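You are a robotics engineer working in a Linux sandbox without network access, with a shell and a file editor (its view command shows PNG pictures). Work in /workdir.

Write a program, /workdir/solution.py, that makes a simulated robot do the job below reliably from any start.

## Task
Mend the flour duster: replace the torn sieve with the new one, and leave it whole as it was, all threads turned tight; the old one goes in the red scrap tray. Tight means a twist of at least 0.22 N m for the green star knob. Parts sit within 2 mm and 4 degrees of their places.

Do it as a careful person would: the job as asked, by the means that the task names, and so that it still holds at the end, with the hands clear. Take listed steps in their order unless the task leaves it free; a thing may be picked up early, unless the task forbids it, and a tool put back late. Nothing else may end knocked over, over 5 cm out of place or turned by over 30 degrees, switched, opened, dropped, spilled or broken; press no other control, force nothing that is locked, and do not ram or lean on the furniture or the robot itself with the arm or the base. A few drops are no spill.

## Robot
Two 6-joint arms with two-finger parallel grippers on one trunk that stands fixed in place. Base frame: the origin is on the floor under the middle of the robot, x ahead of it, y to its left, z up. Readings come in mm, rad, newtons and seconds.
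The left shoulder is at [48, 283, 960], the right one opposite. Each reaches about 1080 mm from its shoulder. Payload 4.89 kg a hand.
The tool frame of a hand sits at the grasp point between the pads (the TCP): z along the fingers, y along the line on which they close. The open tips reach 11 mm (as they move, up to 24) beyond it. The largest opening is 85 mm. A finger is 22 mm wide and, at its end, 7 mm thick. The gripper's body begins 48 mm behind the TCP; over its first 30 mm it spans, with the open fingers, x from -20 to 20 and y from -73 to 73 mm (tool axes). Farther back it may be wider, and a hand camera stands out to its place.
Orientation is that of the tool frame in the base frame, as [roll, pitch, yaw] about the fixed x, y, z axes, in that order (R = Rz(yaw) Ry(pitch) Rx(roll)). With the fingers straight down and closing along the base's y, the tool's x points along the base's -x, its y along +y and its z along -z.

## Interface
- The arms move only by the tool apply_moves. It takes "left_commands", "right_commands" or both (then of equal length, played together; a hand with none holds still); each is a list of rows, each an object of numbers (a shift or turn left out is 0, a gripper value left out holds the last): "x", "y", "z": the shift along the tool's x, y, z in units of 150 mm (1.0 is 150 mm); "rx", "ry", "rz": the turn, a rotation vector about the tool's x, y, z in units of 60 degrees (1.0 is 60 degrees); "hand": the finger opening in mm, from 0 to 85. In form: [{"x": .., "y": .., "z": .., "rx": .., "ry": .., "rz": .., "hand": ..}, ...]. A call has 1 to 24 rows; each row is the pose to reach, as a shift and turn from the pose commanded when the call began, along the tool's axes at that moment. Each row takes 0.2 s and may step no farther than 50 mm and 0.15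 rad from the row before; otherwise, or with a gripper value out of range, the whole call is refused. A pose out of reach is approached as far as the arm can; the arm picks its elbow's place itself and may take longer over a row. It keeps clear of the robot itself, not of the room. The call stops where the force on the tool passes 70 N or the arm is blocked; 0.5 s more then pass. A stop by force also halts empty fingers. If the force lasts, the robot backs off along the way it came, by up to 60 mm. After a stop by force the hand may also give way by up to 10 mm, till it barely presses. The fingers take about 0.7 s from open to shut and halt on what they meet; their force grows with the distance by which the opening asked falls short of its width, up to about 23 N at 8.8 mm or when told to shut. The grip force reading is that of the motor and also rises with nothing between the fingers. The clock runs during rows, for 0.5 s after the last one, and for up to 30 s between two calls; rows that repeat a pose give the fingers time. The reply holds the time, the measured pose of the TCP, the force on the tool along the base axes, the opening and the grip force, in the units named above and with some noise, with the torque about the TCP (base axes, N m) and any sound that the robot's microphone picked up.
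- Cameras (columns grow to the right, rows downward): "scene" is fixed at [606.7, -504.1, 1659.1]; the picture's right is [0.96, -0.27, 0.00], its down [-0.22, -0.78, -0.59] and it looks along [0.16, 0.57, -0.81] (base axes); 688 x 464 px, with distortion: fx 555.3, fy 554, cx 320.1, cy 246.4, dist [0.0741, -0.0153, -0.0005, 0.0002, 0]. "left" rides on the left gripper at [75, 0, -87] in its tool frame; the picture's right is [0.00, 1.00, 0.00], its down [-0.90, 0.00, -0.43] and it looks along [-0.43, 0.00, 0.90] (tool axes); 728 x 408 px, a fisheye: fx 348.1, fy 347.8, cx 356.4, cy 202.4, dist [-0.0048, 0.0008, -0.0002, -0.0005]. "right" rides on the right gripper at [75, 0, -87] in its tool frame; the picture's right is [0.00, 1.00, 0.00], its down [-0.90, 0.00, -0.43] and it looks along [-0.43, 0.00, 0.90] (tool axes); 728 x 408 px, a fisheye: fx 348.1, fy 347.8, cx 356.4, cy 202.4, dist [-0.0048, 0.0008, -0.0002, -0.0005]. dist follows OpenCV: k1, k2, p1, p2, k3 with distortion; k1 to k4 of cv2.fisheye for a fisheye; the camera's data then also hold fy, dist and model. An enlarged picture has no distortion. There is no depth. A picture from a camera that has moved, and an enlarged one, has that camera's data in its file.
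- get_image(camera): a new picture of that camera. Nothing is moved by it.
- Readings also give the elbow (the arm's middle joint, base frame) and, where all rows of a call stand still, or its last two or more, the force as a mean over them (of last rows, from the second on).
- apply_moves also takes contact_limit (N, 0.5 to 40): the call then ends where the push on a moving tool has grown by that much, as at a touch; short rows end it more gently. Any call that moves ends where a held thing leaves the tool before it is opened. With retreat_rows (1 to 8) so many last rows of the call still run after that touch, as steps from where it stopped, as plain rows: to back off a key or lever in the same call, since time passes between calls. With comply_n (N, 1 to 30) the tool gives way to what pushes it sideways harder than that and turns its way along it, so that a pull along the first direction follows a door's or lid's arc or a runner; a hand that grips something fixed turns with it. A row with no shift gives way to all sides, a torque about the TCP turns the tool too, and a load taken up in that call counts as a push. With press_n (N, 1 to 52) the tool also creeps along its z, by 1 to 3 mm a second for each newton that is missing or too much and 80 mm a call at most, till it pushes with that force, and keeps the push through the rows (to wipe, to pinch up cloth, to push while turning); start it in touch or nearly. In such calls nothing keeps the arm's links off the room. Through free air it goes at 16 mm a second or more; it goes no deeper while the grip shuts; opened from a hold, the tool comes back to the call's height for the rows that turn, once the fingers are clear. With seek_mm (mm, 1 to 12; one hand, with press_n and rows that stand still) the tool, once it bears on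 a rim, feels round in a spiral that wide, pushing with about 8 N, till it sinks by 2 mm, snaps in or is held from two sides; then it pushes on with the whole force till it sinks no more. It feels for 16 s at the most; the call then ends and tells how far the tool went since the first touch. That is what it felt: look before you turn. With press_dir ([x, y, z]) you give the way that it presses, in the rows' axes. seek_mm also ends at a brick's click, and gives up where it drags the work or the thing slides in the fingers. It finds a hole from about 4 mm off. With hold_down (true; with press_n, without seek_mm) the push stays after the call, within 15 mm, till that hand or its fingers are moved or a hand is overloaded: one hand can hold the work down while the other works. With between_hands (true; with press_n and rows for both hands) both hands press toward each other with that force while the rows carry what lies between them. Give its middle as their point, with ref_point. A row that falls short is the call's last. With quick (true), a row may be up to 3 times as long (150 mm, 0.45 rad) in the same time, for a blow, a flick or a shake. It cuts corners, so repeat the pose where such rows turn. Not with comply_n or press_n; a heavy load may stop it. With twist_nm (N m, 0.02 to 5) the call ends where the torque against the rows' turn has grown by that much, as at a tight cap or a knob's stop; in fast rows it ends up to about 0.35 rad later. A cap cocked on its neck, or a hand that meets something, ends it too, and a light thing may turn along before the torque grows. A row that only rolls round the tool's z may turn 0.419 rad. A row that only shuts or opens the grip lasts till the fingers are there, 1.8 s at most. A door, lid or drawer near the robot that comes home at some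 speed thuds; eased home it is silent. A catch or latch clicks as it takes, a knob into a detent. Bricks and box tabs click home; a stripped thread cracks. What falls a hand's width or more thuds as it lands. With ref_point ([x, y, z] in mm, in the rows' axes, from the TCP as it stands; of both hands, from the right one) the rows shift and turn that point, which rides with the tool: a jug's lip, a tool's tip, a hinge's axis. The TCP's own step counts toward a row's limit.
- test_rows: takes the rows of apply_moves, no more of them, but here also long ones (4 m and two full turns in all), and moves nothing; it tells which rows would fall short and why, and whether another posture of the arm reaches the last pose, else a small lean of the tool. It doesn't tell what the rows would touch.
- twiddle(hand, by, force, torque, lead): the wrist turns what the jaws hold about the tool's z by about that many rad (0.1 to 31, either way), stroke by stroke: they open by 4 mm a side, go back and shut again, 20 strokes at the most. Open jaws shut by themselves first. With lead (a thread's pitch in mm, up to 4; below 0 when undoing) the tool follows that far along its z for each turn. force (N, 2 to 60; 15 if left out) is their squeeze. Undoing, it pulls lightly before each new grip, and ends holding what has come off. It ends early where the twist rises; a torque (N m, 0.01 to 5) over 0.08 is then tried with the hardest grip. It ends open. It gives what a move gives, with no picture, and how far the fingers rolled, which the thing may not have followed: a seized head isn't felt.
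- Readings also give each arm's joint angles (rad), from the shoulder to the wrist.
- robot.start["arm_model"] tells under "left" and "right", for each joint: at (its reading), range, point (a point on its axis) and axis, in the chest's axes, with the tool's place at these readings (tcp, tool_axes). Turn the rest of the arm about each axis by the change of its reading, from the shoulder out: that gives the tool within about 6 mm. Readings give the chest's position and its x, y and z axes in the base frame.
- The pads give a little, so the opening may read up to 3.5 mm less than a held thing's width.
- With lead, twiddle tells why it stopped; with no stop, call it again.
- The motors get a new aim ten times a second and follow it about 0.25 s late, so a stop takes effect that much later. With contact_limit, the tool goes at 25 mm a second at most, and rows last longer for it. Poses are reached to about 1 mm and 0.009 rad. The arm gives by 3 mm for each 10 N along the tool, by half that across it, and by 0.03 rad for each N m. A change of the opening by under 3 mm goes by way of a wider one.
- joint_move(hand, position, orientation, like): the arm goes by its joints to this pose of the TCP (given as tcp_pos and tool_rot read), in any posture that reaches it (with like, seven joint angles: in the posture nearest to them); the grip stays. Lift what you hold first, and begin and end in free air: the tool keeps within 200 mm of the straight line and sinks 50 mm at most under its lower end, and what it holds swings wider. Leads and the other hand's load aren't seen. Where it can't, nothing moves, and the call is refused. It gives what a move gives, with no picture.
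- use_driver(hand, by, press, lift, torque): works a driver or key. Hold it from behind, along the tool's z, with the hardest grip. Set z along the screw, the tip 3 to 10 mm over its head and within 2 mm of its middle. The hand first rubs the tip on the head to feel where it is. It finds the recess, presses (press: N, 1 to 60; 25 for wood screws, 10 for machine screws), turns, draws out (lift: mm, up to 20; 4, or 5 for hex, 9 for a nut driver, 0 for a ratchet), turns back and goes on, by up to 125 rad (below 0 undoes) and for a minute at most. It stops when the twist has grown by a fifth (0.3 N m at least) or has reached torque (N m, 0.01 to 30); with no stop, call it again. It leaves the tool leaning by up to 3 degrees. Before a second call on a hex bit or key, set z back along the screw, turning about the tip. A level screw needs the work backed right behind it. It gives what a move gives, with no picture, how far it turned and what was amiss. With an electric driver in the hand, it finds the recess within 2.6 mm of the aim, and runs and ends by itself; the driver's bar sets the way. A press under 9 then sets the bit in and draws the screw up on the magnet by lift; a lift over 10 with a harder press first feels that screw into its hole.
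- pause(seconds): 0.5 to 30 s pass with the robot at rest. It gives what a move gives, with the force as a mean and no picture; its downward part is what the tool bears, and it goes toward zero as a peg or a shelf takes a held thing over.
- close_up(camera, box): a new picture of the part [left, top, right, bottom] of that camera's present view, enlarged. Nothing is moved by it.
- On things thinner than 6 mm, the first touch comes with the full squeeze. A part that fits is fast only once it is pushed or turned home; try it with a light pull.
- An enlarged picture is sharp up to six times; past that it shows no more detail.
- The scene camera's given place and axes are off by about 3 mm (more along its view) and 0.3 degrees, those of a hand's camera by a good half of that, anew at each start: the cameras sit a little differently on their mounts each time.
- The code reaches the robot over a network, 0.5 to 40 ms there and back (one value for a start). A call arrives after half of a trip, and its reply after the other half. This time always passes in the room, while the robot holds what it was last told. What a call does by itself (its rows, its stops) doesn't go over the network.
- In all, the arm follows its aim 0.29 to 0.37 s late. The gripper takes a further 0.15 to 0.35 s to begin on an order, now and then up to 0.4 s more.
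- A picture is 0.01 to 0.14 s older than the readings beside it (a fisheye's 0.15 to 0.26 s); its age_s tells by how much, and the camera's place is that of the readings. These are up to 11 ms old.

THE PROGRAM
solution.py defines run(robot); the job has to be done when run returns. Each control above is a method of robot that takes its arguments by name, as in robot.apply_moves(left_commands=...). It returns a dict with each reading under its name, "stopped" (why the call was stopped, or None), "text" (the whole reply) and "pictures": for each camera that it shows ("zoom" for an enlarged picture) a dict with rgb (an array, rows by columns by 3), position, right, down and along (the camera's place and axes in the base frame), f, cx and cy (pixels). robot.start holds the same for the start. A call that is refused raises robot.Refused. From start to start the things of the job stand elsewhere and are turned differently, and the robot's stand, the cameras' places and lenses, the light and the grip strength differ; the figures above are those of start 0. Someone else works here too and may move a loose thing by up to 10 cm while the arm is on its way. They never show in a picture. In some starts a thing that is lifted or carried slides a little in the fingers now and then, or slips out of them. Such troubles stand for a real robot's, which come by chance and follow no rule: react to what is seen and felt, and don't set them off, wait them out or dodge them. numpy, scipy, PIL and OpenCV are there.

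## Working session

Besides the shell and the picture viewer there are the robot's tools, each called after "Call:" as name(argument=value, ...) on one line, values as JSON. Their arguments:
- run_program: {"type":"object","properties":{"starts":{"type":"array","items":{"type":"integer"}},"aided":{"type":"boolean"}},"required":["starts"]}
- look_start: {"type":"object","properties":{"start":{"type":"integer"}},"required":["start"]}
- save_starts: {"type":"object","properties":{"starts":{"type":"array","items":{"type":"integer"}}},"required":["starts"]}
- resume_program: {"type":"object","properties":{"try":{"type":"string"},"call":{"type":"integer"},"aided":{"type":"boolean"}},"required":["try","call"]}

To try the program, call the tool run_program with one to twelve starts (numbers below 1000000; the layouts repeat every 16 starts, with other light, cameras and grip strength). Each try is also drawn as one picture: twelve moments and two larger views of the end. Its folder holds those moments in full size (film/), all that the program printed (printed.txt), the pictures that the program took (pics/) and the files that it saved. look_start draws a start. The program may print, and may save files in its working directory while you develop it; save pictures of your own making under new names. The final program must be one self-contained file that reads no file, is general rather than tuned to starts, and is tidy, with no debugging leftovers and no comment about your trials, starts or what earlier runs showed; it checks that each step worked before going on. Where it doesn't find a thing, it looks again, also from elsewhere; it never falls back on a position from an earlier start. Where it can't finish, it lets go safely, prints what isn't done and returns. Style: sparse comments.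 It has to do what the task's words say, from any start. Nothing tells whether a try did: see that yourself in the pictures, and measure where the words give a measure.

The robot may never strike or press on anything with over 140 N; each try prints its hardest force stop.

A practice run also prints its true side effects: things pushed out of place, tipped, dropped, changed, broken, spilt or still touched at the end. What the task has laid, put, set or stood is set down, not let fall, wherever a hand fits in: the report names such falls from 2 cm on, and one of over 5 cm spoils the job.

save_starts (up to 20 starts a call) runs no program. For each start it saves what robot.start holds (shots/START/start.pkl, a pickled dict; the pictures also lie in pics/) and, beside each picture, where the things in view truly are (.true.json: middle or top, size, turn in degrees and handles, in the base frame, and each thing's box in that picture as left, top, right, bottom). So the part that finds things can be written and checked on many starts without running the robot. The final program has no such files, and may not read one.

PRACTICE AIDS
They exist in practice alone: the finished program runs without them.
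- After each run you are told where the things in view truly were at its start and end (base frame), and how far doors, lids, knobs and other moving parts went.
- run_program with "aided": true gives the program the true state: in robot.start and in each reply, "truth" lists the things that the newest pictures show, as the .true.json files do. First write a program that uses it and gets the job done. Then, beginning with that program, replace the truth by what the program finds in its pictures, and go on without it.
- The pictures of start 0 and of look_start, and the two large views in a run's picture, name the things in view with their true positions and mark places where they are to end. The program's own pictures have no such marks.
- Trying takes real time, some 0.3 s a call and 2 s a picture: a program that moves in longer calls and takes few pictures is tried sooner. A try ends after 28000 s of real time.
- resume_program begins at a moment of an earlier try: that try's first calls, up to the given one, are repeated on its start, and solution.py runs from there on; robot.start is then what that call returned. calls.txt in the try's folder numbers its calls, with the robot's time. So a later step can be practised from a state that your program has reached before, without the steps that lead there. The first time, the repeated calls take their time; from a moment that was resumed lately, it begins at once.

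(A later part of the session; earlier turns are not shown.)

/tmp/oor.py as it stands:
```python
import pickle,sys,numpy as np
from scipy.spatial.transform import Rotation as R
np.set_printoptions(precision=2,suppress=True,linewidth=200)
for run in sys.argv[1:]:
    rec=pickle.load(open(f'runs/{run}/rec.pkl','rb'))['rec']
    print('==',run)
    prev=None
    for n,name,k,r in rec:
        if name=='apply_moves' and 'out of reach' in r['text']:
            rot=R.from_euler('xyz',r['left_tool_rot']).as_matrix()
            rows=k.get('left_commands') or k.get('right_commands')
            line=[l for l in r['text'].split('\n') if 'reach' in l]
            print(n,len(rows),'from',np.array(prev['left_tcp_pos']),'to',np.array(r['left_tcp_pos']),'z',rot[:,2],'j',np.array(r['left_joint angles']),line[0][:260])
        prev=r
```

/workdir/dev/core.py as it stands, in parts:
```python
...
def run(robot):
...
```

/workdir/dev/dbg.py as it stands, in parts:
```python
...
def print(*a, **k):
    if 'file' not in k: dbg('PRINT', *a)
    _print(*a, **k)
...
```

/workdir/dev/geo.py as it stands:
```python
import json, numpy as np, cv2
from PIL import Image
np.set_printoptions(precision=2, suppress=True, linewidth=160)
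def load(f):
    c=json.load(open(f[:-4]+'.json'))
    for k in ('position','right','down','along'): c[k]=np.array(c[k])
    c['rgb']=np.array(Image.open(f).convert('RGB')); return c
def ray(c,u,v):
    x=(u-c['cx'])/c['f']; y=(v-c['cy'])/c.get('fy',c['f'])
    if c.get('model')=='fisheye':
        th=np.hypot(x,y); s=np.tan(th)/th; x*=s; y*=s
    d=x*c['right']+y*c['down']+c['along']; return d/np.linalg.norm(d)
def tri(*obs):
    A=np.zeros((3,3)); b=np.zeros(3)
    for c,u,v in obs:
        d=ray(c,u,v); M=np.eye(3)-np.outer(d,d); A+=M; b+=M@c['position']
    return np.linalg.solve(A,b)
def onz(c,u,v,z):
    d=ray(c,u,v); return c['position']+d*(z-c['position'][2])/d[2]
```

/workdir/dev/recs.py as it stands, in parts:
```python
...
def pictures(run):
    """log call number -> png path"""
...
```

```bash
cd /workdir; grep -v "truth" runs/030_start19/log.txt | awk -F'[][ ]' '$2>=140' | cut -c1-200 | head -90
```

```text
[147 254] PRINT DROP torn sieve out 1 -> r 111 z 37 tilt 36
[147 254] PRINT Trouble: injected
[153 265] mat 21.000 [[679.0, -245.0], [679.0, 435.0], [1011.0, 435.0], [1011.0, -245.0]]
[153 265] find torn sieve [866.54  14.55 750.77] 0.162
[160 274]    >> apply_moves ['left hand out of reach, approached as far as the arm can: row 6 (row 6: joint 3 at its end (1 is at the shoulder); short by 3.0 mm and 0.07 rad)']
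[160 274] PRINT Trouble: the left arm stopped: out of reach
[166 282] mat 21.000 [[1011.0, -245.0], [679.0, -245.0], [679.0, 435.0], [1011.0, 435.0]]
[166 282] find torn sieve [948.54 -43.45 750.77] 0.044
[175 295] hub pose [61.59 -9.68 92.72] [ 0.44 -0.12  0.89] -239.358 [0.   0.   0.18 0.2  0.26]
[178 314] mat 21.000 [[1011.0, -245.0], [679.0, -245.0], [679.0, 435.0], [1011.0, 435.0]]
[178 314] tray [ 926.54 -128.45] [182. 140.]
[178 314] find torn sieve [ 728.54 -181.45  750.77] 0.047
[181 318] sight torn sieve [ 0.08 -0.04  0.  ] 0.847
[181 318] inspect torn sieve [-1.53 -0.34  0.  ] 0.271
[181 318] PRINT Trouble: the torn sieve is not to be seen
[186 324] mat 21.000 [[677.0, -245.0], [677.0, 435.0], [1011.0, 435.0], [1011.0, -245.0]]
[186 324] find torn sieve [872.62  -3.49 750.77] 0.111
[195 334] hub pose [ 49.13 -99.66  40.97] [ 0.39 -0.44  0.8 ] -432.000 [0.   0.   0.92 0.95 0.97]
[200 369] turn up torn sieve -0.844 -0.620 [ 0.37  0.07 -0.93] [-0.89 -0.63 -0.02] 22.200 [ 0.02 -0.04  0.33]
[208 384] gauge torn sieve [ 2.27 -2.83 -1.62] 0.192
[208 384] gauge again [ 11.43   4.69 -18.08] [ 0.01  0.01 -0.01] 0.315
[211 390] set down torn sieve [730.62 -13.49 750.77] True 4.801 [-0.4 -1.1 -1.2]
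[218 398] mat 21.000 [[677.0, -245.0], [677.0, 435.0], [1011.0, 435.0], [1011.0, -245.0]]
[218 398] tray [ 927.62 -128.49] [182. 138.]
[218 398] find torn sieve [728.62 -17.49 750.77] 0.756
[221 402] sight torn sieve [0.   0.07 0.  ] 0.856
[221 402] inspect torn sieve [-1.29  0.23  0.  ] 0.326
[221 402] scrap right 0.050 [ 927.62 -146.49  753.77]
[226 412] hover torn sieve [731.92 -15.71 750.77] [3.3  1.78 0.  ] 0.955
[232 418] grasp torn sieve 22.300 [-0.14 -0.16  0.05]
[234 420] in hand [ 0.01 -0.47  0.  ] [0. 0. 1.] 0.897
[240 427] gauge torn sieve [ 0.23  0.18 -0.01] 0.865
[243 432] set down torn sieve [ 927.62 -146.49  753.77] True 0.800 [-0.5 -0.1  0.3]
[251 444] mat 21.000 [[677.0, -245.0], [677.0, 435.0], [1013.0, 435.0], [1013.0, -245.0]]
[251 444] find torn sieve [ 860.63 -159.42  750.77] 0.066
[260 454] hub pose [ 18.89  43.78 123.53] [-0.16 -0.89  0.42] -144.401 [0.   0.   0.19 0.27 0.27]
[263 476] mat 21.000 [[677.0, -245.0], [677.0, 435.0], [1011.0, 435.0], [1011.0, -245.0]]
[263 476] tray [ 927.63 -128.42] [182. 138.]
[263 476] find torn sieve [ 870.63 -173.42  750.77] 0.063
[263 476] PRINT Trouble: the torn sieve is not to be seen
[268 482] mat 21.000 [[677.0, -245.0], [677.0, 435.0], [1011.0, 435.0], [1011.0, -245.0]]
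[268 482] find torn sieve [ 928.63 -149.42  750.77] 0.709
[276 492]    >> apply_moves ['left hand out of reach, approached as far as the arm can: row 6 (row 6: joint 3 at its end (1 is at the shoulder); short by 4.0 mm and 0.122 rad)']
[276 492] PRINT Trouble: the left arm stopped: out of reach
[282 499] mat 21.000 [[679.0, -245.0], [679.0, 435.0], [1011.0, 435.0], [1011.0, -245.0]]
[282 499] find torn sieve [ 928.63 -149.42  750.77] 0.761
[290 509]    >> apply_moves ['left hand out of reach, approached as far as the arm can: row 5 (row 5: joint 3 at its end (1 is at the shoulder); short by 3.0 mm and 0.07 rad)']
[290 509] PRINT Trouble: the left arm stopped: out of reach
[296 517] mat 21.000 [[679.0, -245.0], [679.0, 435.0], [1011.0, 435.0], [1011.0, -245.0]]
[296 517] find torn sieve [ 928.63 -149.42  750.77] 0.672
[303 526]    >> apply_moves ['left hand out of reach, approached as far as the arm can: row 6 (row 6: joint 3 at its end (1 is at the shoulder); short by 4.0 mm and 0.122 rad)']
[303 526] PRINT Trouble: the left arm stopped: out of reach
[309 534] mat 21.000 [[1013.0, -245.0], [677.0, -245.0], [677.0, 435.0], [1013.0, 435.0]]
[309 534] find torn sieve [ 870.63 -177.42  750.77] 0.069
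[319 545] hub pose [  2.14 -32.48 169.18] [-0.93  0.06  0.35] -178.793 [0.   0.   0.24 0.26 0.3 ]
[322 566] mat 21.000 [[677.0, -245.0], [677.0, 435.0], [1011.0, 435.0], [1011.0, -245.0]]
[322 566] tray [ 927.63 -128.42] [182. 138.]
[322 566] find torn sieve [ 868.63 -157.42  750.77] 0.066
[322 566] PRINT Trouble: the torn sieve is not to be seen
[325 572] PRINT Not done: put the torn sieve in the tray; put the new sieve in; put the rotor back; put the cover back; screw the knob on; tighten the knob; check that the torn sieve lies in the tray
[325 572] real time 954.639
```

```bash
cd /workdir; sed -i 's/^        prev=r/        prev=r if "left_tcp_pos" in r else prev/' /tmp/oor.py; python /tmp/oor.py 030_start18 030_start19 030_start22 030_start24 030_start27 030_start28 030_start44 | cut -c1-330 | sed -e 's/left hand out of reach, approached as far as the arm can: //'
```

```text
== 030_start18
529 14 from [791.8 115.4 972.5] to [804.  147.9 971.7] z [-0.24  0.06 -0.97] j [0.18 0.99 0.   0.49 1.22 1.58 3.06] row 9 (row 9: joint 6 at its end (1 is at the shoulder); short by 3.0 mm and 0.157 rad)
596 14 from [791.7 114.2 972.4] to [803.3 146.4 972.7] z [-0.24  0.06 -0.97] j [0.19 0.98 0.   0.5  1.23 1.58 3.06] row 9 (row 9: joint 6 at its end (1 is at the shoulder); short by 3.0 mm and 0.157 rad)
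610 14 from [778.   15.2 972.5] to [783.   31.3 971.7] z [-0.19  0.14 -0.97] j [0.35 1.2  0.   0.07 1.04 1.64 2.88] row 7 (row 7: joint 3 at its end (1 is at the shoulder); short by 4.0 mm and 0.122 rad)
== 030_start19
160 14 from [790.   38.  972.7] to [796.8  56.6 971.7] z [-0.19  0.15 -0.97] j [0.32 1.22 0.   0.04 1.03 1.66 2.82] row 6 (row 6: joint 3 at its end (1 is at the shoulder); short by 3.0 mm and 0.07 rad)
276 14 from [735.9 -51.  971.8] to [743.1 -36.6 971.6] z [-0.16  0.18 -0.97] j [0.45 1.2  0.   0.08 1.05 1.66 2.77] row 6 (row 6: joint 3 at its end (1 is at the shoulder); short by 4.0 mm and 0.122 rad)
290 14 from [737.9 -51.5 972.1] to [743.9 -38.4 970.8] z [-0.15  0.19 -0.97] j [0.46 1.22 0.   0.03 1.03 1.68 2.71] row 5 (row 5: joint 3 at its end (1 is at the shoulder); short by 3.0 mm and 0.07 rad)
303 14 from [736.5 -51.1 973.4] to [743.5 -36.7 972.1] z [-0.16  0.18 -0.97] j [0.45 1.19 0.   0.1  1.06 1.66 2.76] row 6 (row 6: joint 3 at its end (1 is at the shoulder); short by 4.0 mm and 0.122 rad)
== 030_start22
339 14 from [810.2 229.5 973.4] to [816.7 261.2 973.7] z [-0.24  0.03 -0.97] j [0.04 0.9  0.   0.65 1.3  1.59 3.06] row 8 (row 8: joint 6 at its end (1 is at the shoulder); short by 1.0 mm and 0.052 rad)
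== 030_start24
262 14 from [765.2 -10.5 972.2] to [771.5   5.4 971.6] z [-0.17  0.17 -0.97] j [0.39 1.22 0.   0.03 1.03 1.66 2.77] row 6 (row 6: joint 3 at its end (1 is at the shoulder); short by 4.0 mm and 0.122 rad)
275 14 from [760.7  -9.8 972.6] to [772.1  13.9 971.7] z [-0.22  0.11 -0.97] j [0.36 1.21 0.   0.06 1.02 1.59 3.05] row 8 (row 8: joint 3, 6 at its end (1 is at the shoulder); short by 3.0 mm and 0.07 rad)
288 14 from [762.6 -10.3 972.5] to [769.9   7.1 972.3] z [-0.18  0.16 -0.97] j [0.39 1.21 0.   0.05 1.03 1.66 2.82] row 6 (row 6: joint 3 at its end (1 is at the shoulder); short by 3.0 mm and 0.07 rad)
302 14 from [759.6 -10.1 972.5] to [772.1  14.8 972.3] z [-0.22  0.1  -0.97] j [0.36 1.21 0.   0.06 1.02 1.59 3.05] row 8 (row 8: joint 3, 6 at its end (1 is at the shoulder); short by 3.0 mm and 0.07 rad)
315 14 from [761.9 -10.  972.9] to [769.3   7.2 971.9] z [-0.18  0.16 -0.97] j [0.39 1.19 0.   0.08 1.05 1.65 2.82] row 6 (row 6: joint 3 at its end (1 is at the shoulder); short by 3.0 mm and 0.07 rad)
== 030_start27
433 14 from [828.5 118.  971.9] to [832.8 140.8 972.2] z [-0.2   0.13 -0.97] j [0.21 1.2  0.   0.07 1.04 1.66 2.79] row 6 (row 6: joint 3 at its end (1 is at the shoulder); short by 3.0 mm and 0.07 rad)
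446 14 from [826.8 117.8 970.6] to [832.7 144.9 970.5] z [-0.22  0.1  -0.97] j [0.2  1.2  0.   0.07 1.03 1.63 2.92] row 7 (row 7: joint 3 at its end (1 is at the shoulder); short by 3.0 mm and 0.07 rad)
459 14 from [826.6 117.4 971.3] to [831.9 138.5 971.7] z [-0.2   0.13 -0.97] j [0.21 1.2  0.   0.08 1.05 1.66 2.79] row 6 (row 6: joint 3 at its end (1 is at the shoulder); short by 3.0 mm and 0.07 rad)
472 14 from [827.3 118.7 972.7] to [832.9 145.8 970.9] z [-0.22  0.1  -0.97] j [0.19 1.2  0.   0.07 1.03 1.63 2.92] row 7 (row 7: joint 3 at its end (1 is at the shoulder); short by 4.0 mm and 0.07 rad)
486 14 from [826.2 116.3 971.8] to [831.5 139.3 971.8] z [-0.21  0.13 -0.97] j [0.21 1.2  0.   0.07 1.04 1.66 2.79] row 6 (row 6: joint 3 at its end (1 is at the shoulder); short by 3.0 mm and 0.07 rad)
499 14 from [826.4 117.9 971.5] to [834.8 148.5 970. ] z [-0.23  0.07 -0.97] j [0.18 1.2  0.   0.07 1.03 1.59 3.03] row 8 (row 8: joint 3, 6 at its end (1 is at the shoulder); short by 3.0 mm and 0.07 rad)
== 030_start28
128 13 from [ 908.   359.  1005.7] to [ 906.7  362.4 1006.3] z [-0.1  -0.19 -0.98] j [-0.14  1.15  0.    0.12  1.14  1.39  0.25] row 5 (row 5: joint 3 at its end (1 is at the shoulder); short by 2.0 mm and 0.07 rad)
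144 12 from [ 906.2  360.  1008.8] to [ 903.8  362.3 1008.2] z [-0.1  -0.2  -0.97] j [-0.14  1.15  0.    0.1   1.12  1.39  0.28] row 5 (row 5: joint 3 at its end (1 is at the shoulder); short by 2.0 mm and 0.07 rad)
187 13 from [ 908.   358.7 1007.6] to [ 906.1  362.5 1006.3] z [-0.1  -0.21 -0.97] j [-0.15  1.17  0.    0.07  1.1   1.38  0.34] row 6 (row 6: joint 3 at its end (1 is at the shoulder); short by 2.0 mm and 0.14 rad)
== 030_start44
122 13 from [ 908.7  360.4 1007.8] to [ 907.3  363.1 1006.9] z [-0.1  -0.19 -0.98] j [-0.14  1.19  0.    0.02  1.08  1.39  0.25] row 5 (row 5: joint 3 at its end (1 is at the shoulder); short by 2.0 mm and 0.07 rad)
138 14 from [ 909.2  357.2 1007.6] to [ 907.3  361.4 1007.9] z [-0.09 -0.17 -0.98] j [-0.13  1.17  0.    0.07  1.12  1.41  0.35] row 6 (row 6: joint 3 at its end (1 is at the shoulder); short by 2.0 mm and 0.14 rad)
179 13 from [ 909.5  361.1 1008.2] to [ 908.4  361.9 1006.9] z [-0.09 -0.15 -0.98] j [-0.13  1.17  0.    0.07  1.12  1.43  0.23] row 5 (row 5: joint 3 at its end (1 is at the shoulder); short by 2.0 mm and 0.14 rad)
195 13 from [ 908.6  359.  1008.6] to [ 906.3  361.9 1007.4] z [-0.1  -0.17 -0.98] j [-0.14  1.18  0.    0.05  1.1   1.41  0.22] row 5 (row 5: joint 3 at its end (1 is at the shoulder); short by 2.0 mm and 0.14 rad)
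211 13 from [ 908.8  360.1 1007.3] to [ 906.6  363.5 1006.7] z [-0.1  -0.21 -0.97] j [-0.15  1.18  0.    0.04  1.09  1.38  0.35] row 6 (row 6: joint 3 at its end (1 is at the shoulder); short by 2.0 mm and 0.14 rad)
251 13 from [ 909.9  360.  1009.3] to [ 908.3  362.2 1008.4] z [-0.09 -0.15 -0.98] j [-0.13  1.18  0.    0.03  1.1   1.43  0.23] row 5 (row 5: joint 3 at its end (1 is at the shoulder); short by 2.0 mm and 0.14 rad)
```

```bash
cd /workdir; python - <<'E'
import pickle,numpy as np
np.set_printoptions(precision=3,suppress=True,linewidth=200)
s=pickle.load(open('shots/0/start.pkl','rb'))
for side in ('left','right'):
    m=s['arm_model'][side]
    print(side, m if not isinstance(m,dict) else '')
    if isinstance(m,dict):
        for k,v in m.items():
            if isinstance(v,list) and isinstance(v[0],dict):
                for j in v: print('  ',j)
            else: print('  ',k,v)
E
```

```text
left 
   at [0.08517, -0.08465, 0.0, 1.67656, 1.59191, 1.5708, 0.08517]
   range [[-2.96706, 2.96706], [-1.65806, 1.95477], [0.0, 0.0], [0.03491, 2.86234], [-1.15192, 4.76475], [-2.96706, 2.96706], [-3.05433, 3.05433]]
   point [[60.0, 420.0, 0.0], [48.3, 282.5, 0.0], [48.3, 282.5, 0.0], [23.6, 416.1, 423.5], [414.1, 382.7, 415.2], [403.3, 256.2, 415.2], [502.9, 247.7, 315.2]]
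   axis [[0.0, 0.0, -1.0], [0.0851, 0.9964, 0.0], [0.0, 0.0, 0.0], [0.0851, 0.9964, 0.0], [-0.0851, -0.9964, 0.0], [0.9964, -0.0851, 0.0001], [-0.0001, 0.0001, 1.0]]
   slides [False, False, False, False, False, False, False]
   tcp [502.9, 247.6, 173.2]
   tool_axes [[-1.0, 0.0001, -0.0001], [0.0001, 1.0, -0.0001], [0.0001, -0.0001, -1.0]]
right 
   at [0.15481, -0.01623, 0.0, 1.57446, 1.5584, 1.5708, 0.15481]
   range [[-2.96706, 2.96706], [-1.65806, 1.95477], [0.0, 0.0], [0.03491, 2.86234], [-1.15192, 4.76475], [-2.96706, 2.96706], [-3.05433, 3.05433]]
   point [[60.0, -420.0, 0.0], [38.7, -283.7, 0.0], [38.7, -283.7, 0.0], [52.1, -414.2, 424.9], [439.4, -353.7, 429.9], [419.8, -228.2, 429.9], [518.6, -212.8, 329.9]]
   axis [[0.0, 0.0, 1.0], [-0.1542, 0.988, 0.0], [0.0, 0.0, 0.0], [-0.1542, 0.988, 0.0], [0.1542, -0.988, 0.0], [-0.988, -0.1542, -0.0001], [0.0001, 0.0, -1.0]]
   slides [False, False, False, False, False, False, False]
   tcp [518.6, -212.8, 187.8]
   tool_axes [[-1.0, 0.0, -0.0001], [0.0, 1.0, 0.0], [0.0001, 0.0, -1.0]]
```

```bash
cd /workdir; show(){ echo "=== $1"; grep -v "truth\| mat \|tray " runs/030_start$1/log.txt | awk -F'[][ ]' -v a=$2 -v b=$3 '$2>=a && $2<=b' | cut -c1-170; }; show 17 160 350 | grep "hub pose\|find\|DROP"; grep "truth brush" runs/030_start17/log.txt | tail -2;  grep calibrated runs/030_start17/log.txt; show 18 163 270 | grep "hub pose\|find\|DROP\|turn up\|set down"; grep "truth brush" runs/030_start18/log.txt | head -12 | tail -7; grep calibrated runs/030_start18/log.txt;  show 25 311 420 | grep "hub pose\|find\|DROP\|turn up\|set down"; show 22 329 420 | grep "hub pose\|find\|DROP\|turn up\|set down"
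```

```text
[160 285] PRINT DROP rotor out 2 -> r 31 z 104 tilt 40
[165 290] find rotor [ 639.11 -117.86  750.32] 0.350
[174 300] hub pose [-20.5  -37.95 123.69] [-0.73 -0.24  0.64] -285.920 [0.   0.   0.33 0.38 0.43]
[184 329] find rotor [639.1  177.95 750.32] 0.350
[189 335] find rotor [639.1  291.95 750.32] 0.358
[198 348] hub pose [ -8.65 -18.69 104.41] [0.29 0.66 0.69] -348.987 [0.   0.   0.44 0.59 0.6 ]
[207 374] find rotor [638.94 360.24 750.32] 0.351
[212 379] find rotor [716.94  88.24 750.32] 0.203
[221 389] hub pose [-22.15 -72.4  170.  ] [ 0.4  -0.85  0.35] -287.963 [0.   0.   0.3  0.33 0.42]
[231 418] find rotor [717.15  87.97 750.32] 0.210
[236 423] find rotor [631.15  73.97 750.32] 0.229
[245 434] hub pose [ -8.28 -17.38 104.43] [0.32 0.55 0.77] -335.528 [0.   0.   0.34 0.42 0.85]
[254 461] find rotor [628.93 472.15 750.32] 0.262
[259 466] find rotor [638.93 178.15 750.32] 0.349
[268 476] hub pose [-20.01 -38.97 125.  ] [-0.83 -0.13  0.55] -287.535 [0.   0.   0.35 0.38 0.49]
[277 504] find rotor [637.07  90.17 750.32] 0.340
[282 510] find rotor [639.07 288.17 750.32] 0.356
[291 523] hub pose [ -8.71 -20.9  106.95] [0.32 0.86 0.41] -321.040 [0.   0.   0.31 0.49 0.57]
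[300 549] find rotor [636.94  58.19 750.32] 0.345
[305 554] find rotor [716.94  86.19 750.32] 0.203
[315 565] hub pose [-22.1  -74.43 169.47] [ 0.39 -0.88  0.26] -281.978 [0.   0.   0.27 0.28 0.35]
[325 594] find rotor [716.99  87.96 750.32] 0.217
[330 599] find rotor [630.99  85.96 750.32] 0.229
[340 611] hub pose [ -8.21 -17.4  104.43] [0.31 0.53 0.79] -340.519 [0.   0.   0.42 0.45 0.81]
[349 637] find rotor [631.    82.26 750.32] 0.228
[154 280]       truth brush rotor [817.0, 95.0, 936.0] -119.000 0 [921.0, 952.0]
[155 282]       truth brush rotor [806.0, 77.0, 854.0] -120.000 40 [819.0, 889.0]
[22 31] calibrated [820.91 104.12 750.32   0.24  -0.52  -1.74   1.36   0.33   1.86] 0.114
[163 281] PRINT DROP rotor out 2 -> r 30 z 106 tilt 33
[169 287] find rotor [584.89 533.77 750.  ] 0.313
[178 296] hub pose [  0.26 -61.14 147.12] [ 0.67 -0.55  0.5 ] -290.642 [0.   0.   0.32 0.35 0.42]
[187 322] find rotor [582.89 531.49 750.  ] 0.260
[192 328] find rotor [1052.89  497.49  750.  ] 0.245
[201 341] hub pose [ -0.93 -17.99 107.86] [-0.12  0.47  0.88] -330.596 [0.   0.   0.35 0.51 0.77]
[211 366] find rotor [1050.96  495.59  750.  ] 0.226
[217 372] find rotor [672.96 169.59 750.  ] 0.270
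[227 383] hub pose [ -2.49 -18.47 109.45] [-0.11  0.51  0.85] -322.320 [0.   0.   0.51 0.54 0.56]
[237 411] find rotor [674.85 177.38 750.  ] 0.272
[242 416] find rotor [590.85 265.38 750.  ] 0.361
[251 427] hub pose [ -0.96 -16.64 108.25] [-0.11  0.52  0.85] -383.703 [0.   0.   0.77 0.78 0.79]
[255 456] turn up rotor 1.788 -0.561 [ 0.11 -0.52 -0.85] [-0.47  0.02  0.23] 21.200 [ 0.12 -0.26  0.24]
[266 477] set down rotor [ 750.85 -154.62  750.  ] True -0.332 [-0.8  0.2 -1.1]
[257 466]       truth brush rotor [751.0, -28.0, 963.0] 154.000 2 [946.0, 980.0]
[258 467]       truth brush rotor [751.0, -28.0, 936.0] 154.000 2 [919.0, 952.0]
[259 468]       truth brush rotor [751.0, -28.0, 935.0] 154.000 2 [919.0, 952.0]
[260 470]       truth brush rotor [740.0, -150.0, 821.0] 154.000 2 [804.0, 838.0]
[263 472]       truth brush rotor [739.0, -150.0, 812.0] 154.000 2 [796.0, 829.0]
[264 472]       truth brush rotor [741.0, -150.0, 811.0] 154.000 2 [795.0, 828.0]
[265 475]       truth brush rotor [741.0, -149.0, 775.0] 154.000 2 [758.0, 792.0]
[26 33] calibrated [776.65 151.61 750.     0.8   -0.91  -2.48   0.09   4.39  -3.78] 0.087
[311 541] PRINT DROP rotor out 1 -> r 19 z 98 tilt 36
[316 547] find rotor [590.54 532.96 750.14] 0.266
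[325 560] hub pose [-8.59 22.23 91.62] [-0.2   0.89  0.42] -282.429 [0.   0.   0.26 0.32 0.35]
[334 586] find rotor [592.47 539.13 750.14] 0.276
[339 592] find rotor [764.47 387.13 750.14] 0.206
[349 606] hub pose [ -5.4   19.44 108.19] [ 0.32 -0.46  0.83] -348.382 [0.   0.   0.51 0.54 0.83]
[358 632] find rotor [764.5  386.76 750.14] 0.191
[363 638] find rotor [738.5  252.76 750.14] 0.176
[372 648] hub pose [-11.27  12.86 115.03] [ 0.39 -0.42  0.82] -292.079 [0.   0.   0.22 0.32 0.88]
[381 677] find rotor [738.62 252.95 750.14] 0.203
[386 682] find rotor [590.62  74.95 750.14] 0.289
[395 693] hub pose [ -6.42  19.72 108.31] [ 0.32 -0.47  0.82] -391.895 [0.   0.   0.42 0.51 0.94]
[399 721] turn up rotor -0.978 -0.609 [-0.19  0.46 -0.87] [ 0.66  0.35 -0.57] 22.100 [-0.05 -0.56  0.  ]
[409 739] set down rotor [734.62 536.95 750.14] True 1.187 [ 0.1  1.2 -0.4]
[329 472] PRINT DROP rotor in 3 -> r 21 z 95 tilt 39
[334 477] find rotor [592.06 506.85 749.94] 0.286
[345 493] find rotor [592.06 736.85 749.94] 0.344
[354 506] hub pose [  3.73   9.21 104.53] [-0.76  0.16  0.63] -271.383 [0.   0.   0.2  0.28 0.28]
[358 526] find rotor [592.06 736.85 749.94] 0.341
[366 536] find rotor [903.83 338.77 749.94] 0.237
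[375 546] hub pose [  6.8   20.96 105.76] [-0.27 -0.88  0.38] -324.002 [0.   0.   0.33 0.44 0.58]
[378 567] find rotor [901.83 330.77 749.94] 0.250
[387 577] find rotor [589.97  54.64 749.94] 0.340
[396 588] hub pose [  7.43  17.45 104.75] [-0.29 -0.6   0.75] -342.304 [0.   0.   0.48 0.69 0.79]
[401 616] turn up rotor -2.027 -0.620 [ 0.26  0.52 -0.81] [-0.28  0.49  0.31] 22.000 [-0.18 -0.07  0.2 ]
[412 636] set down rotor [719.97 522.64 749.94] True 2.472 [-0.2  0.   0.2]
[418 643] find rotor [717.97 516.64 749.94] 0.821
```

```bash
cd /workdir; cat dev/recs.py; cat /tmp/t11.py; cat dev/mont.py
```

```text
import pickle, glob, os, sys, types, numpy as np
sys.path.insert(0,'/workdir/dev')
from geo import load
def pictures(run):
    """log call number -> png path"""
    r=pickle.load(open(f'{run}/rec.pkl','rb'))
    files=sorted(glob.glob(f'{run}/pics/*.png'), key=lambda f:(int(os.path.basename(f).split('_')[0]),f))
    import json
    out={}
    js=[(f,json.load(open(f[:-4]+'.json'))) for f in files]
    used=set()
    for n,name,k,s in r['rec']:
        if name in('get_image','close_up'):
            p=list(s['pictures'].values())[0]
            for f,j in js:
                if f not in used and np.allclose(j['position'],p['position'],atol=0.02) and abs(j['f']-p['f'])<0.5 and ('zoom' in f)==(name=='close_up'):
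                    out[n]=f; used.add(f); break
    return r,out
def view(S,run,n,cache={}):
    if run not in cache: cache[run]=pictures(run)
    r,pics=cache[run]
    v=[f for f in r['fits'] if f[0]=='view' and f[1]==n][-1]
    return S.View(load(pics[n]),types.SimpleNamespace(name=v[2],pos=v[3],rot=v[4],opening=v[5],camera_fix=v[6]))
if __name__=='__main__':
    r,p=pictures(sys.argv[1])
    for n in sys.argv[2:] or p: print(n,p[int(n)])
import sys,re,pickle,time,glob; sys.path[:0]=['/workdir','/workdir/dev']
import solution as S, numpy as np, cv2, recs
from solution import *
from multiprocessing import Pool
jobs=[]
for run in sorted(glob.glob('runs/029_start*'),key=lambda s:int(s.split('start')[1])):
    log=open(run+'/log.txt').read(); base=np.array(re.search(r'calibrated \[(.*?)\]',log).group(1).split()[:3],float)
    for m in re.finditer(r'\[(\d+) \d+\] PRINT DROP (.*)',log):
        if not re.search(r'tilt [0-3]$',m.group(2)): jobs.append((run,base,int(m.group(1)),m.group(2)))
def do(j):
    run,base,n,t=j; r,p=recs.pictures(run); z=[k for k in sorted(p) if k>n and 'zoom' in p[k]][:3]
    part={'c':COVER,'r':ROTOR,'t':TORN}[t[0]]; t0=time.time()
    import io; S._S['log']=io.StringIO(); V=[recs.view(S,run,k) for k in z]
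    near=V[0].pos+V[0].rot[:,2]*(base[2]+70-V[0].pos[2])/V[0].rot[2,2]
    o=S.hub_pose(V,part,near,base); sup=S._S['log'].getvalue().split(']',3)[-1].strip()
    if o is None: return run[9:],t,None,sup
    top,axis=o; sc=0; c=top-base-axis*(part.rings[0][1]/2-7)
    return run[9:],t,'=> r %.0f z %.0f tilt %.0f score %.2f'%(norm(c[:2]),c[2],np.degrees(np.arccos(axis[2])),sc),sup,'%.0fs'%(time.time()-t0)
with Pool(4) as P:
    for o in P.imap(do,jobs): S._print(*o)
import sys
from PIL import Image
out=sys.argv[1]; cols=int(sys.argv[2]); w=int(sys.argv[3]); fs=sys.argv[4:]
ims=[Image.open(f).convert('RGB') for f in fs]
ims=[i.resize((w,int(i.height*w/i.width))) for i in ims]
rows=[ims[i:i+cols] for i in range(0,len(ims),cols)]
H=sum(max(i.height for i in r) for r in rows)
M=Image.new('RGB',(w*cols,H)); y=0
for r in rows:
    for j,i in enumerate(r): M.paste(i,(j*w,y))
    y+=max(i.height for i in r)
M.save(out)
```

```bash
cd /workdir; python - <<'E'
import sys,subprocess; sys.path.insert(0,'dev')
import recs
r,p=recs.pictures('runs/030_start17')
z=[k for k in sorted(p) if k>160 and 'zoom' in p[k]]
print(z[:14])
fs=[p[k] for k in z[:3]+z[5:8]]
r,p=recs.pictures('runs/030_start18')
z=[k for k in sorted(p) if k>163 and 'zoom' in p[k]]
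print(z[:14])
fs+=[p[k] for k in z[:3]+z[4:7]]
subprocess.run(['python','dev/mont.py','/tmp/m1.png','3','520']+fs)
E
```

```text
[168, 171, 174, 181, 192, 195, 198, 204, 215, 218, 221, 228, 239, 242]
[172, 175, 178, 184, 195, 198, 201, 208, 221, 224, 227, 234, 245, 248]
```

View /tmp/m1.png

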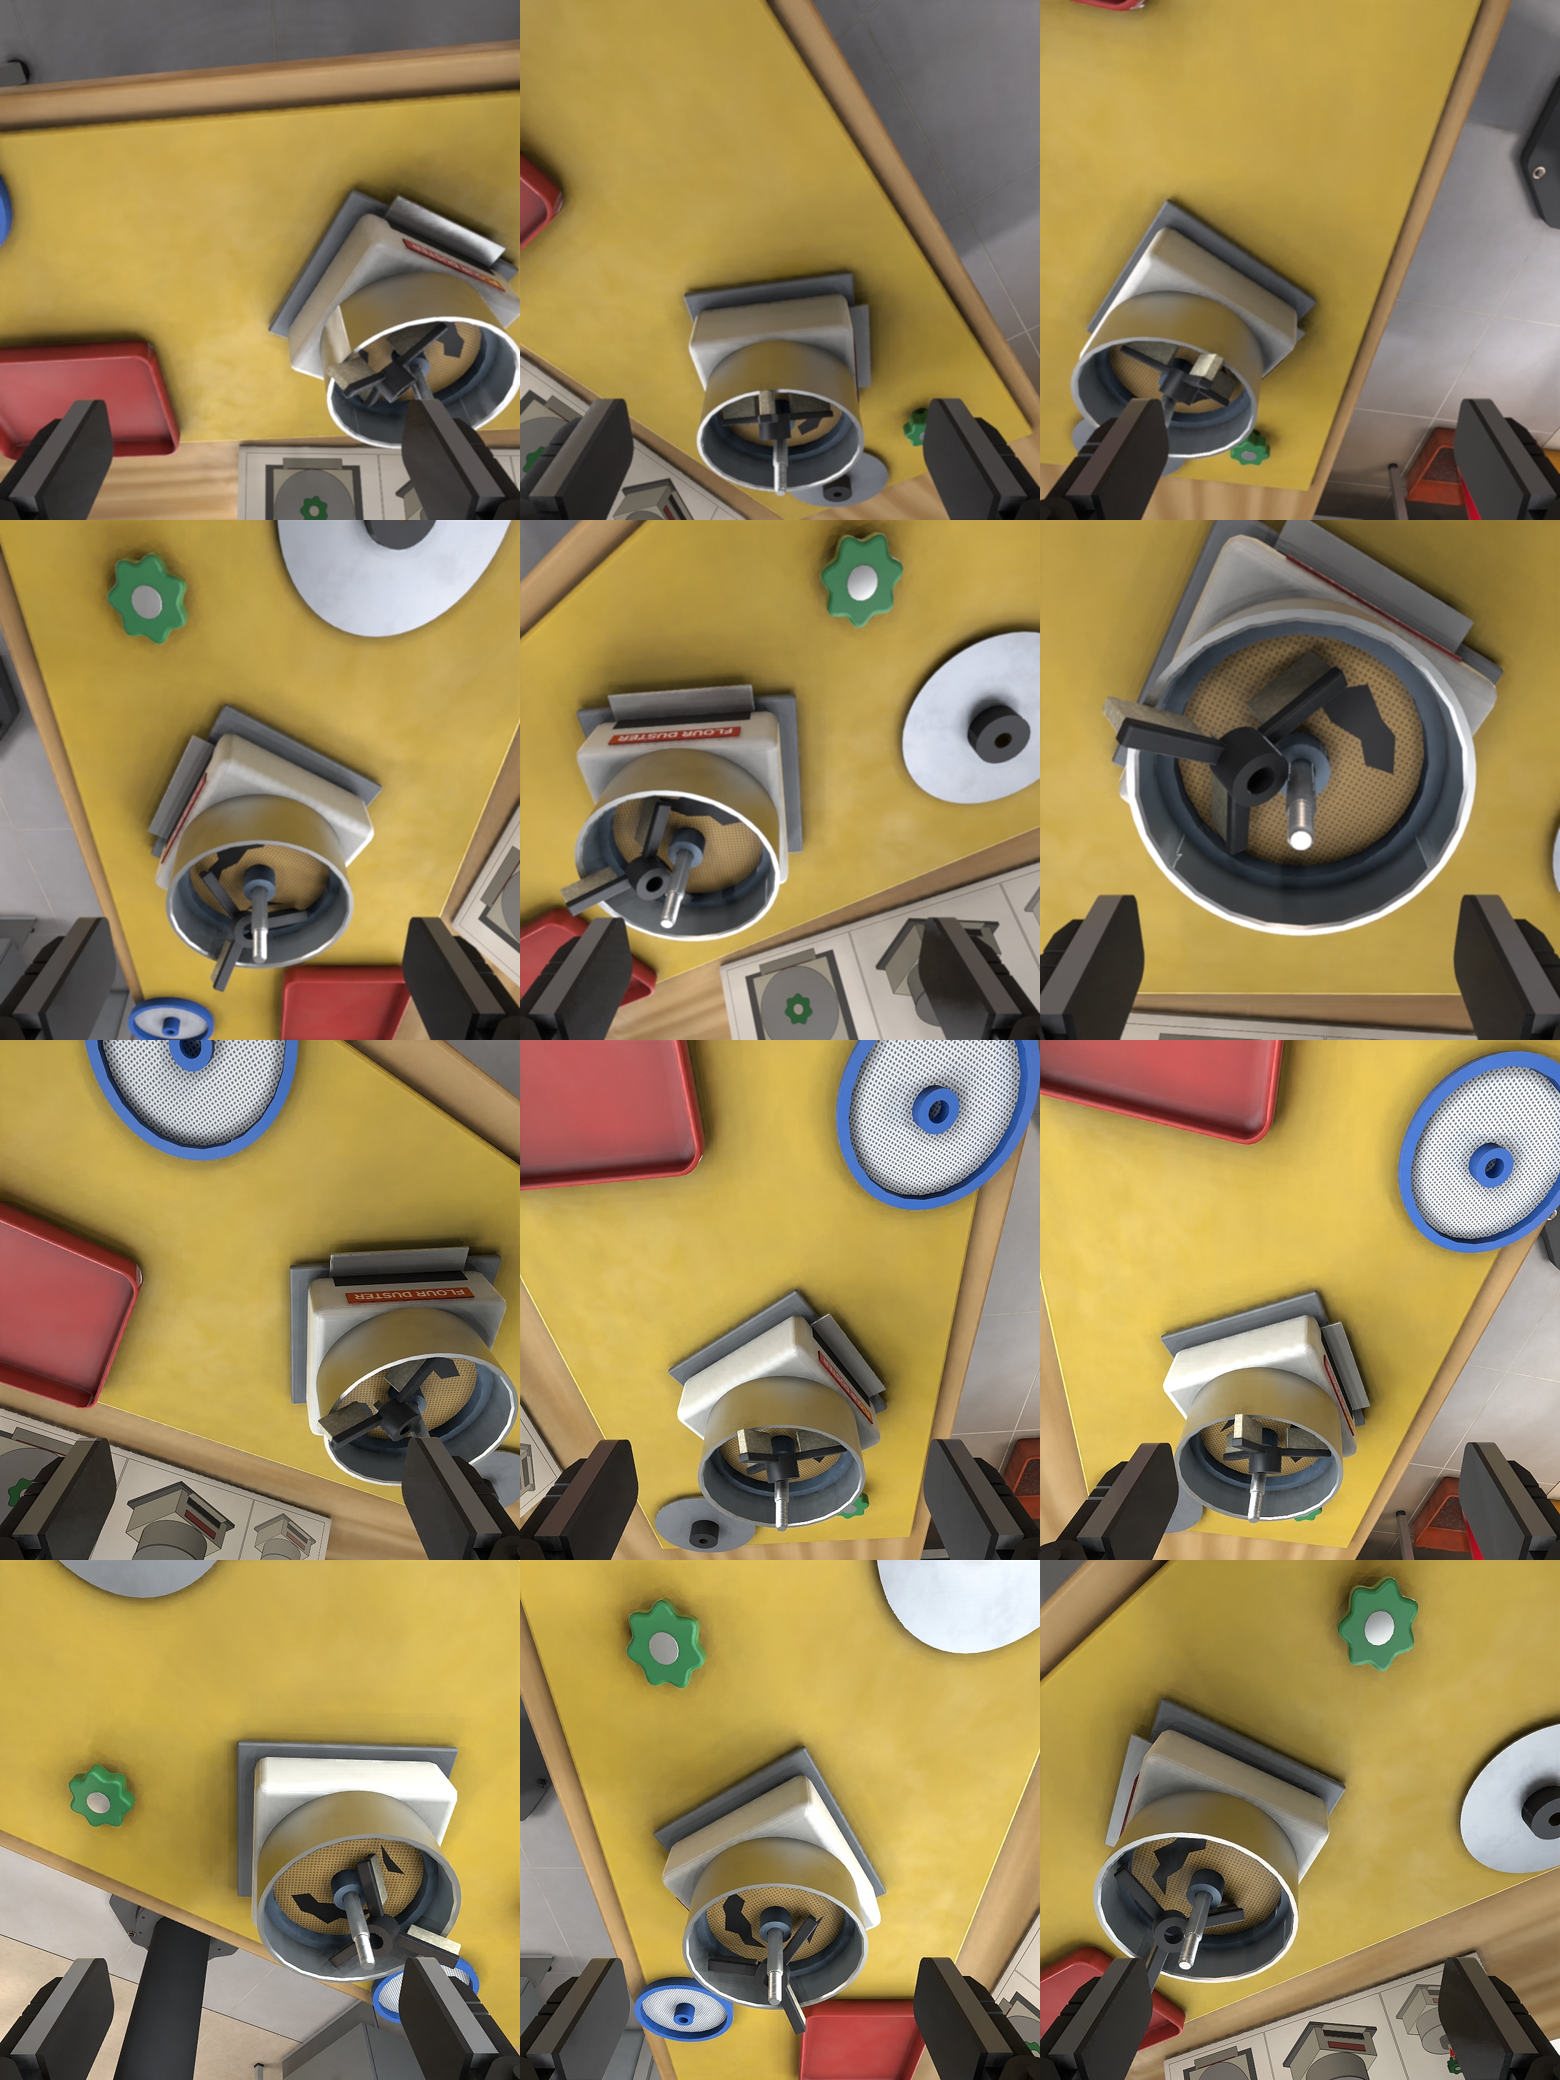

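```bash
cd /workdir; show(){ echo "=== $1"; grep -v " mat \|tray " runs/030_start$1/log.txt | awk -F'[][ ]' -v a=$2 -v b=$3 -v t="$4" '$2>=a && $2<=b && ($0 !~ /truth/ || $0 ~ t)' | cut -c1-190; }; grep calibrated runs/030_start22/log.txt; show 22 475 590 "cover"; show 22 614 760 knob | head -70
```

```text
[26 37] calibrated [790.24 262.46 749.94   0.68  -0.03   0.05   0.15   1.87  -0.81] 0.081
=== 22
[475 708] PRINT DROP cover in 1 -> r 85 z 59 tilt 74
[475 708] PRINT Trouble: injected
[480 713] find cover [995.78 282.64 749.94] 0.225
[490 727] hub pose [ -7.3   15.08 114.35] [-0.    0.18  0.98] -270.395 [0.   0.   0.25 0.31 0.32]
[493 747] find cover [997.78 282.64 749.94] 0.230
[496 751] sight cover [0.36 0.12 0.  ] 0.852
[496 751] inspect cover [-1.87 -0.2   0.  ] 0.292
[496 751] PRINT Trouble: the cover is not on its seat
[501 756] find cover [ 562.15 -145.24  749.94] 0.163
[510 770] hub pose [-0.82 91.49 59.98] [0.01 0.96 0.27] -388.163 [0.   0.   0.93 0.94 0.96]
[515 802]       truth duster cover [790.0, 348.0, 809.0] -46.000 74 [733.0, 884.0]
[515 802] turn up cover 1.560 -0.620 [-0.01 -0.58 -0.81] [ 0.75 -0.72 -0.55] 32.600 [-0.09  0.06  0.12]
[516 808]       truth duster cover [791.0, 349.0, 926.0] -46.000 74 [851.0, 1001.0]
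[517 811]       truth duster cover [790.0, 349.0, 989.0] -47.000 74 [914.0, 1065.0]
[518 815]       truth duster cover [863.0, 438.0, 986.0] -162.000 3 [969.0, 1002.0]
[519 816]    >> apply_moves ['heard: thud']
[519 816]       truth duster cover [865.0, 437.0, 764.0] -162.000 1 [750.0, 778.0]
[520 817]    >> apply_moves ['stopped in row 1 (left hand): the held thing left the tool; the commanded pose is now the measured one']
[520 817]       truth duster cover [866.0, 437.0, 763.0] -162.000 0 [750.0, 776.0]
[520 817] PRINT Trouble: the left arm stopped: stopped in row 1 (left hand): the held thing left the tool; the commanded pose is now the measured one
[526 824] find cover [862.15 436.76 749.94] 0.980
[535 837] hub pose [ 75.93 174.53  19.28] [-0.03  0.07  1.  ] -419.981 [0.   0.   0.72 0.76 0.85]
[540 870] turn up cover -1.981 0.000 [ 0.  0. -1.] [-0.06 -0.16  0.38] 33.100 [-0.09 -0.03  0.29]
[541 876]       truth duster cover [867.0, 437.0, 882.0] -162.000 0 [868.0, 895.0]
[542 881]       truth duster cover [867.0, 437.0, 987.0] -162.000 0 [973.0, 1000.0]
[543 885]       truth duster cover [788.0, 448.0, 986.0] -36.000 0 [973.0, 999.0]
[544 886]       truth duster cover [788.0, 447.0, 933.0] -36.000 0 [920.0, 946.0]
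[546 889]       truth duster cover [788.0, 553.0, 817.0] -36.000 0 [804.0, 830.0]
[547 890]       truth duster cover [788.0, 553.0, 817.0] -36.000 0 [804.0, 831.0]
[548 890] gauge cover [ 0.86  0.46 -0.  ] 0.914
[548 890] gauge again [0.64 0.5  0.37] [ 0. -0.  0.] 0.924
[549 891]       truth duster cover [788.0, 553.0, 808.0] -36.000 0 [795.0, 821.0]
[550 893]       truth duster cover [789.0, 552.0, 771.0] -36.000 0 [758.0, 784.0]
[551 895]       truth duster cover [788.0, 553.0, 763.0] -36.000 0 [750.0, 776.0]
[551 895] set down cover [788.15 552.76 749.94] True 0.402 [-0.3 -0.8 -2.3]
[557 902] find cover [784.15 552.76 749.94] 0.998
[561 909] hover cover [787.56 553.41 749.94] [3.41 0.65 0.  ] 0.923
[565 914] grasp cover 33.500 [ 0.21 -0.12  0.24]
[567 915] in hand [0.16 0.38 0.  ] [0. 0. 1.] 0.957
[568 916]       truth duster cover [789.0, 554.0, 793.0] -36.000 0 [780.0, 806.0]
[569 918]       truth duster cover [789.0, 448.0, 933.0] -36.000 0 [920.0, 946.0]
[570 919]       truth duster cover [790.0, 413.0, 932.0] -36.000 0 [919.0, 945.0]
[571 920]       truth duster cover [790.0, 413.0, 933.0] -36.000 0 [920.0, 946.0]
[572 920] sight rotor [0.39 0.07 0.  ] 0.908
[573 922]       truth duster cover [791.0, 263.0, 933.0] -36.000 0 [920.0, 946.0]
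[575 923] gauge cover [ 0.09 -0.12  0.  ] 0.978
[577 926]       truth duster cover [791.0, 263.0, 908.0] -36.000 0 [895.0, 921.0]
[579 928]       truth duster cover [790.0, 262.0, 908.0] -36.000 0 [895.0, 921.0]
[581 929]       truth duster cover [791.0, 262.0, 908.0] -36.000 0 [895.0, 921.0]
[581 929] start [  0.38  -0.48 145.  ]
[582 934]       truth duster cover [791.0, 262.0, 863.0] -36.000 0 [850.0, 876.0]
[582 934] slide cover 0 True [  0.45  -0.08 100.  ] [-0.2 -0.9 -1.3]
[588 940] sight cover [ 0.45 -0.17  0.  ] 0.935
[588 940] inspect cover [ 0.04 -0.01  0.  ] 0.903
[588 940] DONE put the cover back
=== 22
[614 966] PRINT DROP knob in 1 -> r 288 z 13 tilt 180
[614 966] PRINT Trouble: injected
[619 971] sight knob [-0.21 -0.09  0.  ] 0.958
[619 971] inspect knob [-2.94  3.83  0.  ] 0.181
[635 988] knob pose [777.12 551.14 756.64] [ 0.01  0.   -1.  ] 0.143
[641 1007]       truth green star knob [777.0, 550.0, 764.0] -117.000 180 [750.0, 777.0]
[641 1007] turn up knob -1.525 0.000 [ 0.  0. -1.] [-0.02 -0.14 -0.64] 41.400 [-0.07 -0.08  0.14]
[642 1012]       truth green star knob [777.0, 550.0, 883.0] -117.000 180 [870.0, 897.0]
[643 1016]       truth green star knob [777.0, 551.0, 959.0] -117.000 180 [946.0, 973.0]
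[644 1019]       truth green star knob [723.0, 435.0, 960.0] -28.000 180 [946.0, 973.0]
[645 1020]       truth green star knob [724.0, 435.0, 942.0] -28.000 180 [928.0, 955.0]
[647 1022]       truth green star knob [724.0, 436.0, 826.0] -28.000 180 [813.0, 840.0]
[649 1024] gauge knob [-3.32  0.99 -0.  ] 0.417
[649 1024] gauge again [-4.92  0.25  2.09] [-0.  0.  0.] 0.472
[650 1025]       truth green star knob [724.0, 436.0, 816.0] -28.000 180 [802.0, 829.0]
[651 1027]       truth green star knob [723.0, 436.0, 779.0] -28.000 180 [765.0, 792.0]
[652 1030]       truth green star knob [723.0, 436.0, 764.0] -28.000 180 [750.0, 777.0]
[652 1030] set down knob [722.4  436.5  749.94] True -7.401 [-0.4  0.2  0.7]
[653 1031]       truth green star knob [723.0, 436.0, 763.0] -28.000 180 [750.0, 777.0]
[661 1040] knob pose [722.68 437.28 757.17] [ 0.01  0.02 -1.  ] 0.146
[666 1059] turn up knob 2.526 -0.750 [ 0.56 -0.39 -0.73] [ 0.14 -0.8   0.07] 42.100 [-0.12  0.09  0.14]
[667 1065]       truth green star knob [723.0, 437.0, 882.0] -28.000 180 [869.0, 896.0]
[668 1067]    >> apply_moves ['heard: thud', 'stopped in row 9 (left hand): the held thing left the tool; the commanded pose is now the measured one']
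[668 1067]       truth green star knob [716.0, 431.0, 763.0] -48.000 180 [750.0, 777.0]
[668 1067] PRINT Trouble: the left arm stopped: stopped in row 9 (left hand): the held thing left the tool; the commanded pose is now the measured one
[674 1076] sight knob [0.02 0.24 0.  ] 0.972
[674 1076] inspect knob [-2.36  3.05  0.  ] 0.167
[691 1093] knob pose [716.   432.16 757.89] [ 0.01  0.   -1.  ] 0.147
[696 1111]       truth green star knob [716.0, 431.0, 764.0] -48.000 180 [750.0, 777.0]
[696 1111] turn up knob -1.157 0.000 [ 0.  0. -1.] [-0.6   0.64 -0.59] 41.900 [-0.09  0.05  0.15]
[697 1116]       truth green star knob [716.0, 431.0, 884.0] -48.000 180 [870.0, 897.0]
[698 1120]       truth green star knob [717.0, 431.0, 957.0] -48.000 180 [944.0, 971.0]
[699 1123]       truth green star knob [826.0, 443.0, 957.0] 20.000 180 [943.0, 971.0]
[700 1124]       truth green star knob [827.0, 443.0, 939.0] 20.000 180 [925.0, 953.0]
[701 1124]       truth green star knob [825.0, 442.0, 939.0] 20.000 180 [925.0, 953.0]
[702 1126]       truth green star knob [825.0, 442.0, 823.0] 20.000 180 [810.0, 837.0]
[703 1127]       truth green star knob [825.0, 442.0, 824.0] 20.000 180 [810.0, 837.0]
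[704 1127] gauge knob [-2.46  0.62 -0.  ] 0.375
[704 1127] gauge again [ 1.27  0.02 -4.61] [ 0. -0. -0.] 0.486
[705 1128]       truth green star knob [825.0, 442.0, 814.0] 20.000 180 [800.0, 828.0]
[706 1131]       truth green star knob [825.0, 442.0, 777.0] 20.000 180 [763.0, 791.0]
[707 1133]       truth green star knob [826.0, 443.0, 764.0] 20.000 180 [750.0, 777.0]
[707 1133] set down knob [824.41 442.74 749.94] True -5.556 [-0.4 -0.2  0.7]
[708 1134]       truth green star knob [826.0, 443.0, 763.0] 20.000 180 [750.0, 777.0]
[716 1144] knob pose [825.14 443.5  756.87] [ 0.  0. -1.] 0.153
[721 1163] turn up knob 2.531 -0.750 [ 0.56 -0.39 -0.73] [-0.4   0.1  -0.04] 41.600 [-0.05  0.21  0.07]
[722 1169]       truth green star knob [825.0, 442.0, 881.0] 20.000 180 [868.0, 895.0]
[723 1172]       truth green star knob [826.0, 443.0, 955.0] 20.000 180 [942.0, 969.0]
[724 1177]       truth green star knob [834.0, 443.0, 957.0] -96.000 101 [926.0, 988.0]
[725 1178]       truth green star knob [834.0, 443.0, 934.0] -96.000 101 [903.0, 965.0]
[726 1179]       truth green star knob [818.0, 443.0, 934.0] -96.000 101 [903.0, 965.0]
[727 1180]       truth green star knob [817.0, 443.0, 819.0] -96.000 101 [788.0, 850.0]
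[729 1181] gauge knob [ 4.01 -3.34 -2.86] 0.222
[729 1181] gauge again [12.35  0.75 26.76] [ 0. -0.  0.] 0.528
[730 1183]       truth green star knob [817.0, 443.0, 809.0] -96.000 101 [778.0, 840.0]
[731 1185]       truth green star knob [818.0, 443.0, 773.0] -96.000 101 [742.0, 804.0]
[732 1186] set down knob [824.41 442.74 749.94] True 8.897 [0.2 0.  0.6]
[733 1187]       truth green star knob [783.0, 448.0, 763.0] -68.000 0 [750.0, 777.0]
[741 1197] knob pose [782.61 448.41 770.25] [ 0.01 -0.06  1.  ] 0.177
[745 1203] hover knob [782.28 448.16 750.55] [-0.32 -0.25  0.  ] 1.000
[748 1208]       truth green star knob [783.0, 448.0, 764.0] -68.000 0 [750.0, 777.0]
[748 1208] grasp knob 42.200 [ 0.3  -0.12  0.16]
[750 1208] in hand [ 0.06 -0.12  0.  ] [0. 0. 1.] 1.000
[751 1210]       truth green star knob [783.0, 448.0, 794.0] -68.000 0 [780.0, 808.0]
[752 1212]       truth green star knob [784.0, 448.0, 933.0] -68.000 0 [920.0, 947.0]
[753 1213]       truth green star knob [791.0, 413.0, 933.0] -68.000 0 [919.0, 946.0]
[754 1214]       truth green star knob [791.0, 413.0, 933.0] -68.000 0 [919.0, 947.0]
[755 1214] sight cover [0.72 0.08 0.  ] 0.929
[756 1216]       truth green star knob [791.0, 262.0, 933.0] -68.000 1 [919.0, 947.0]
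```

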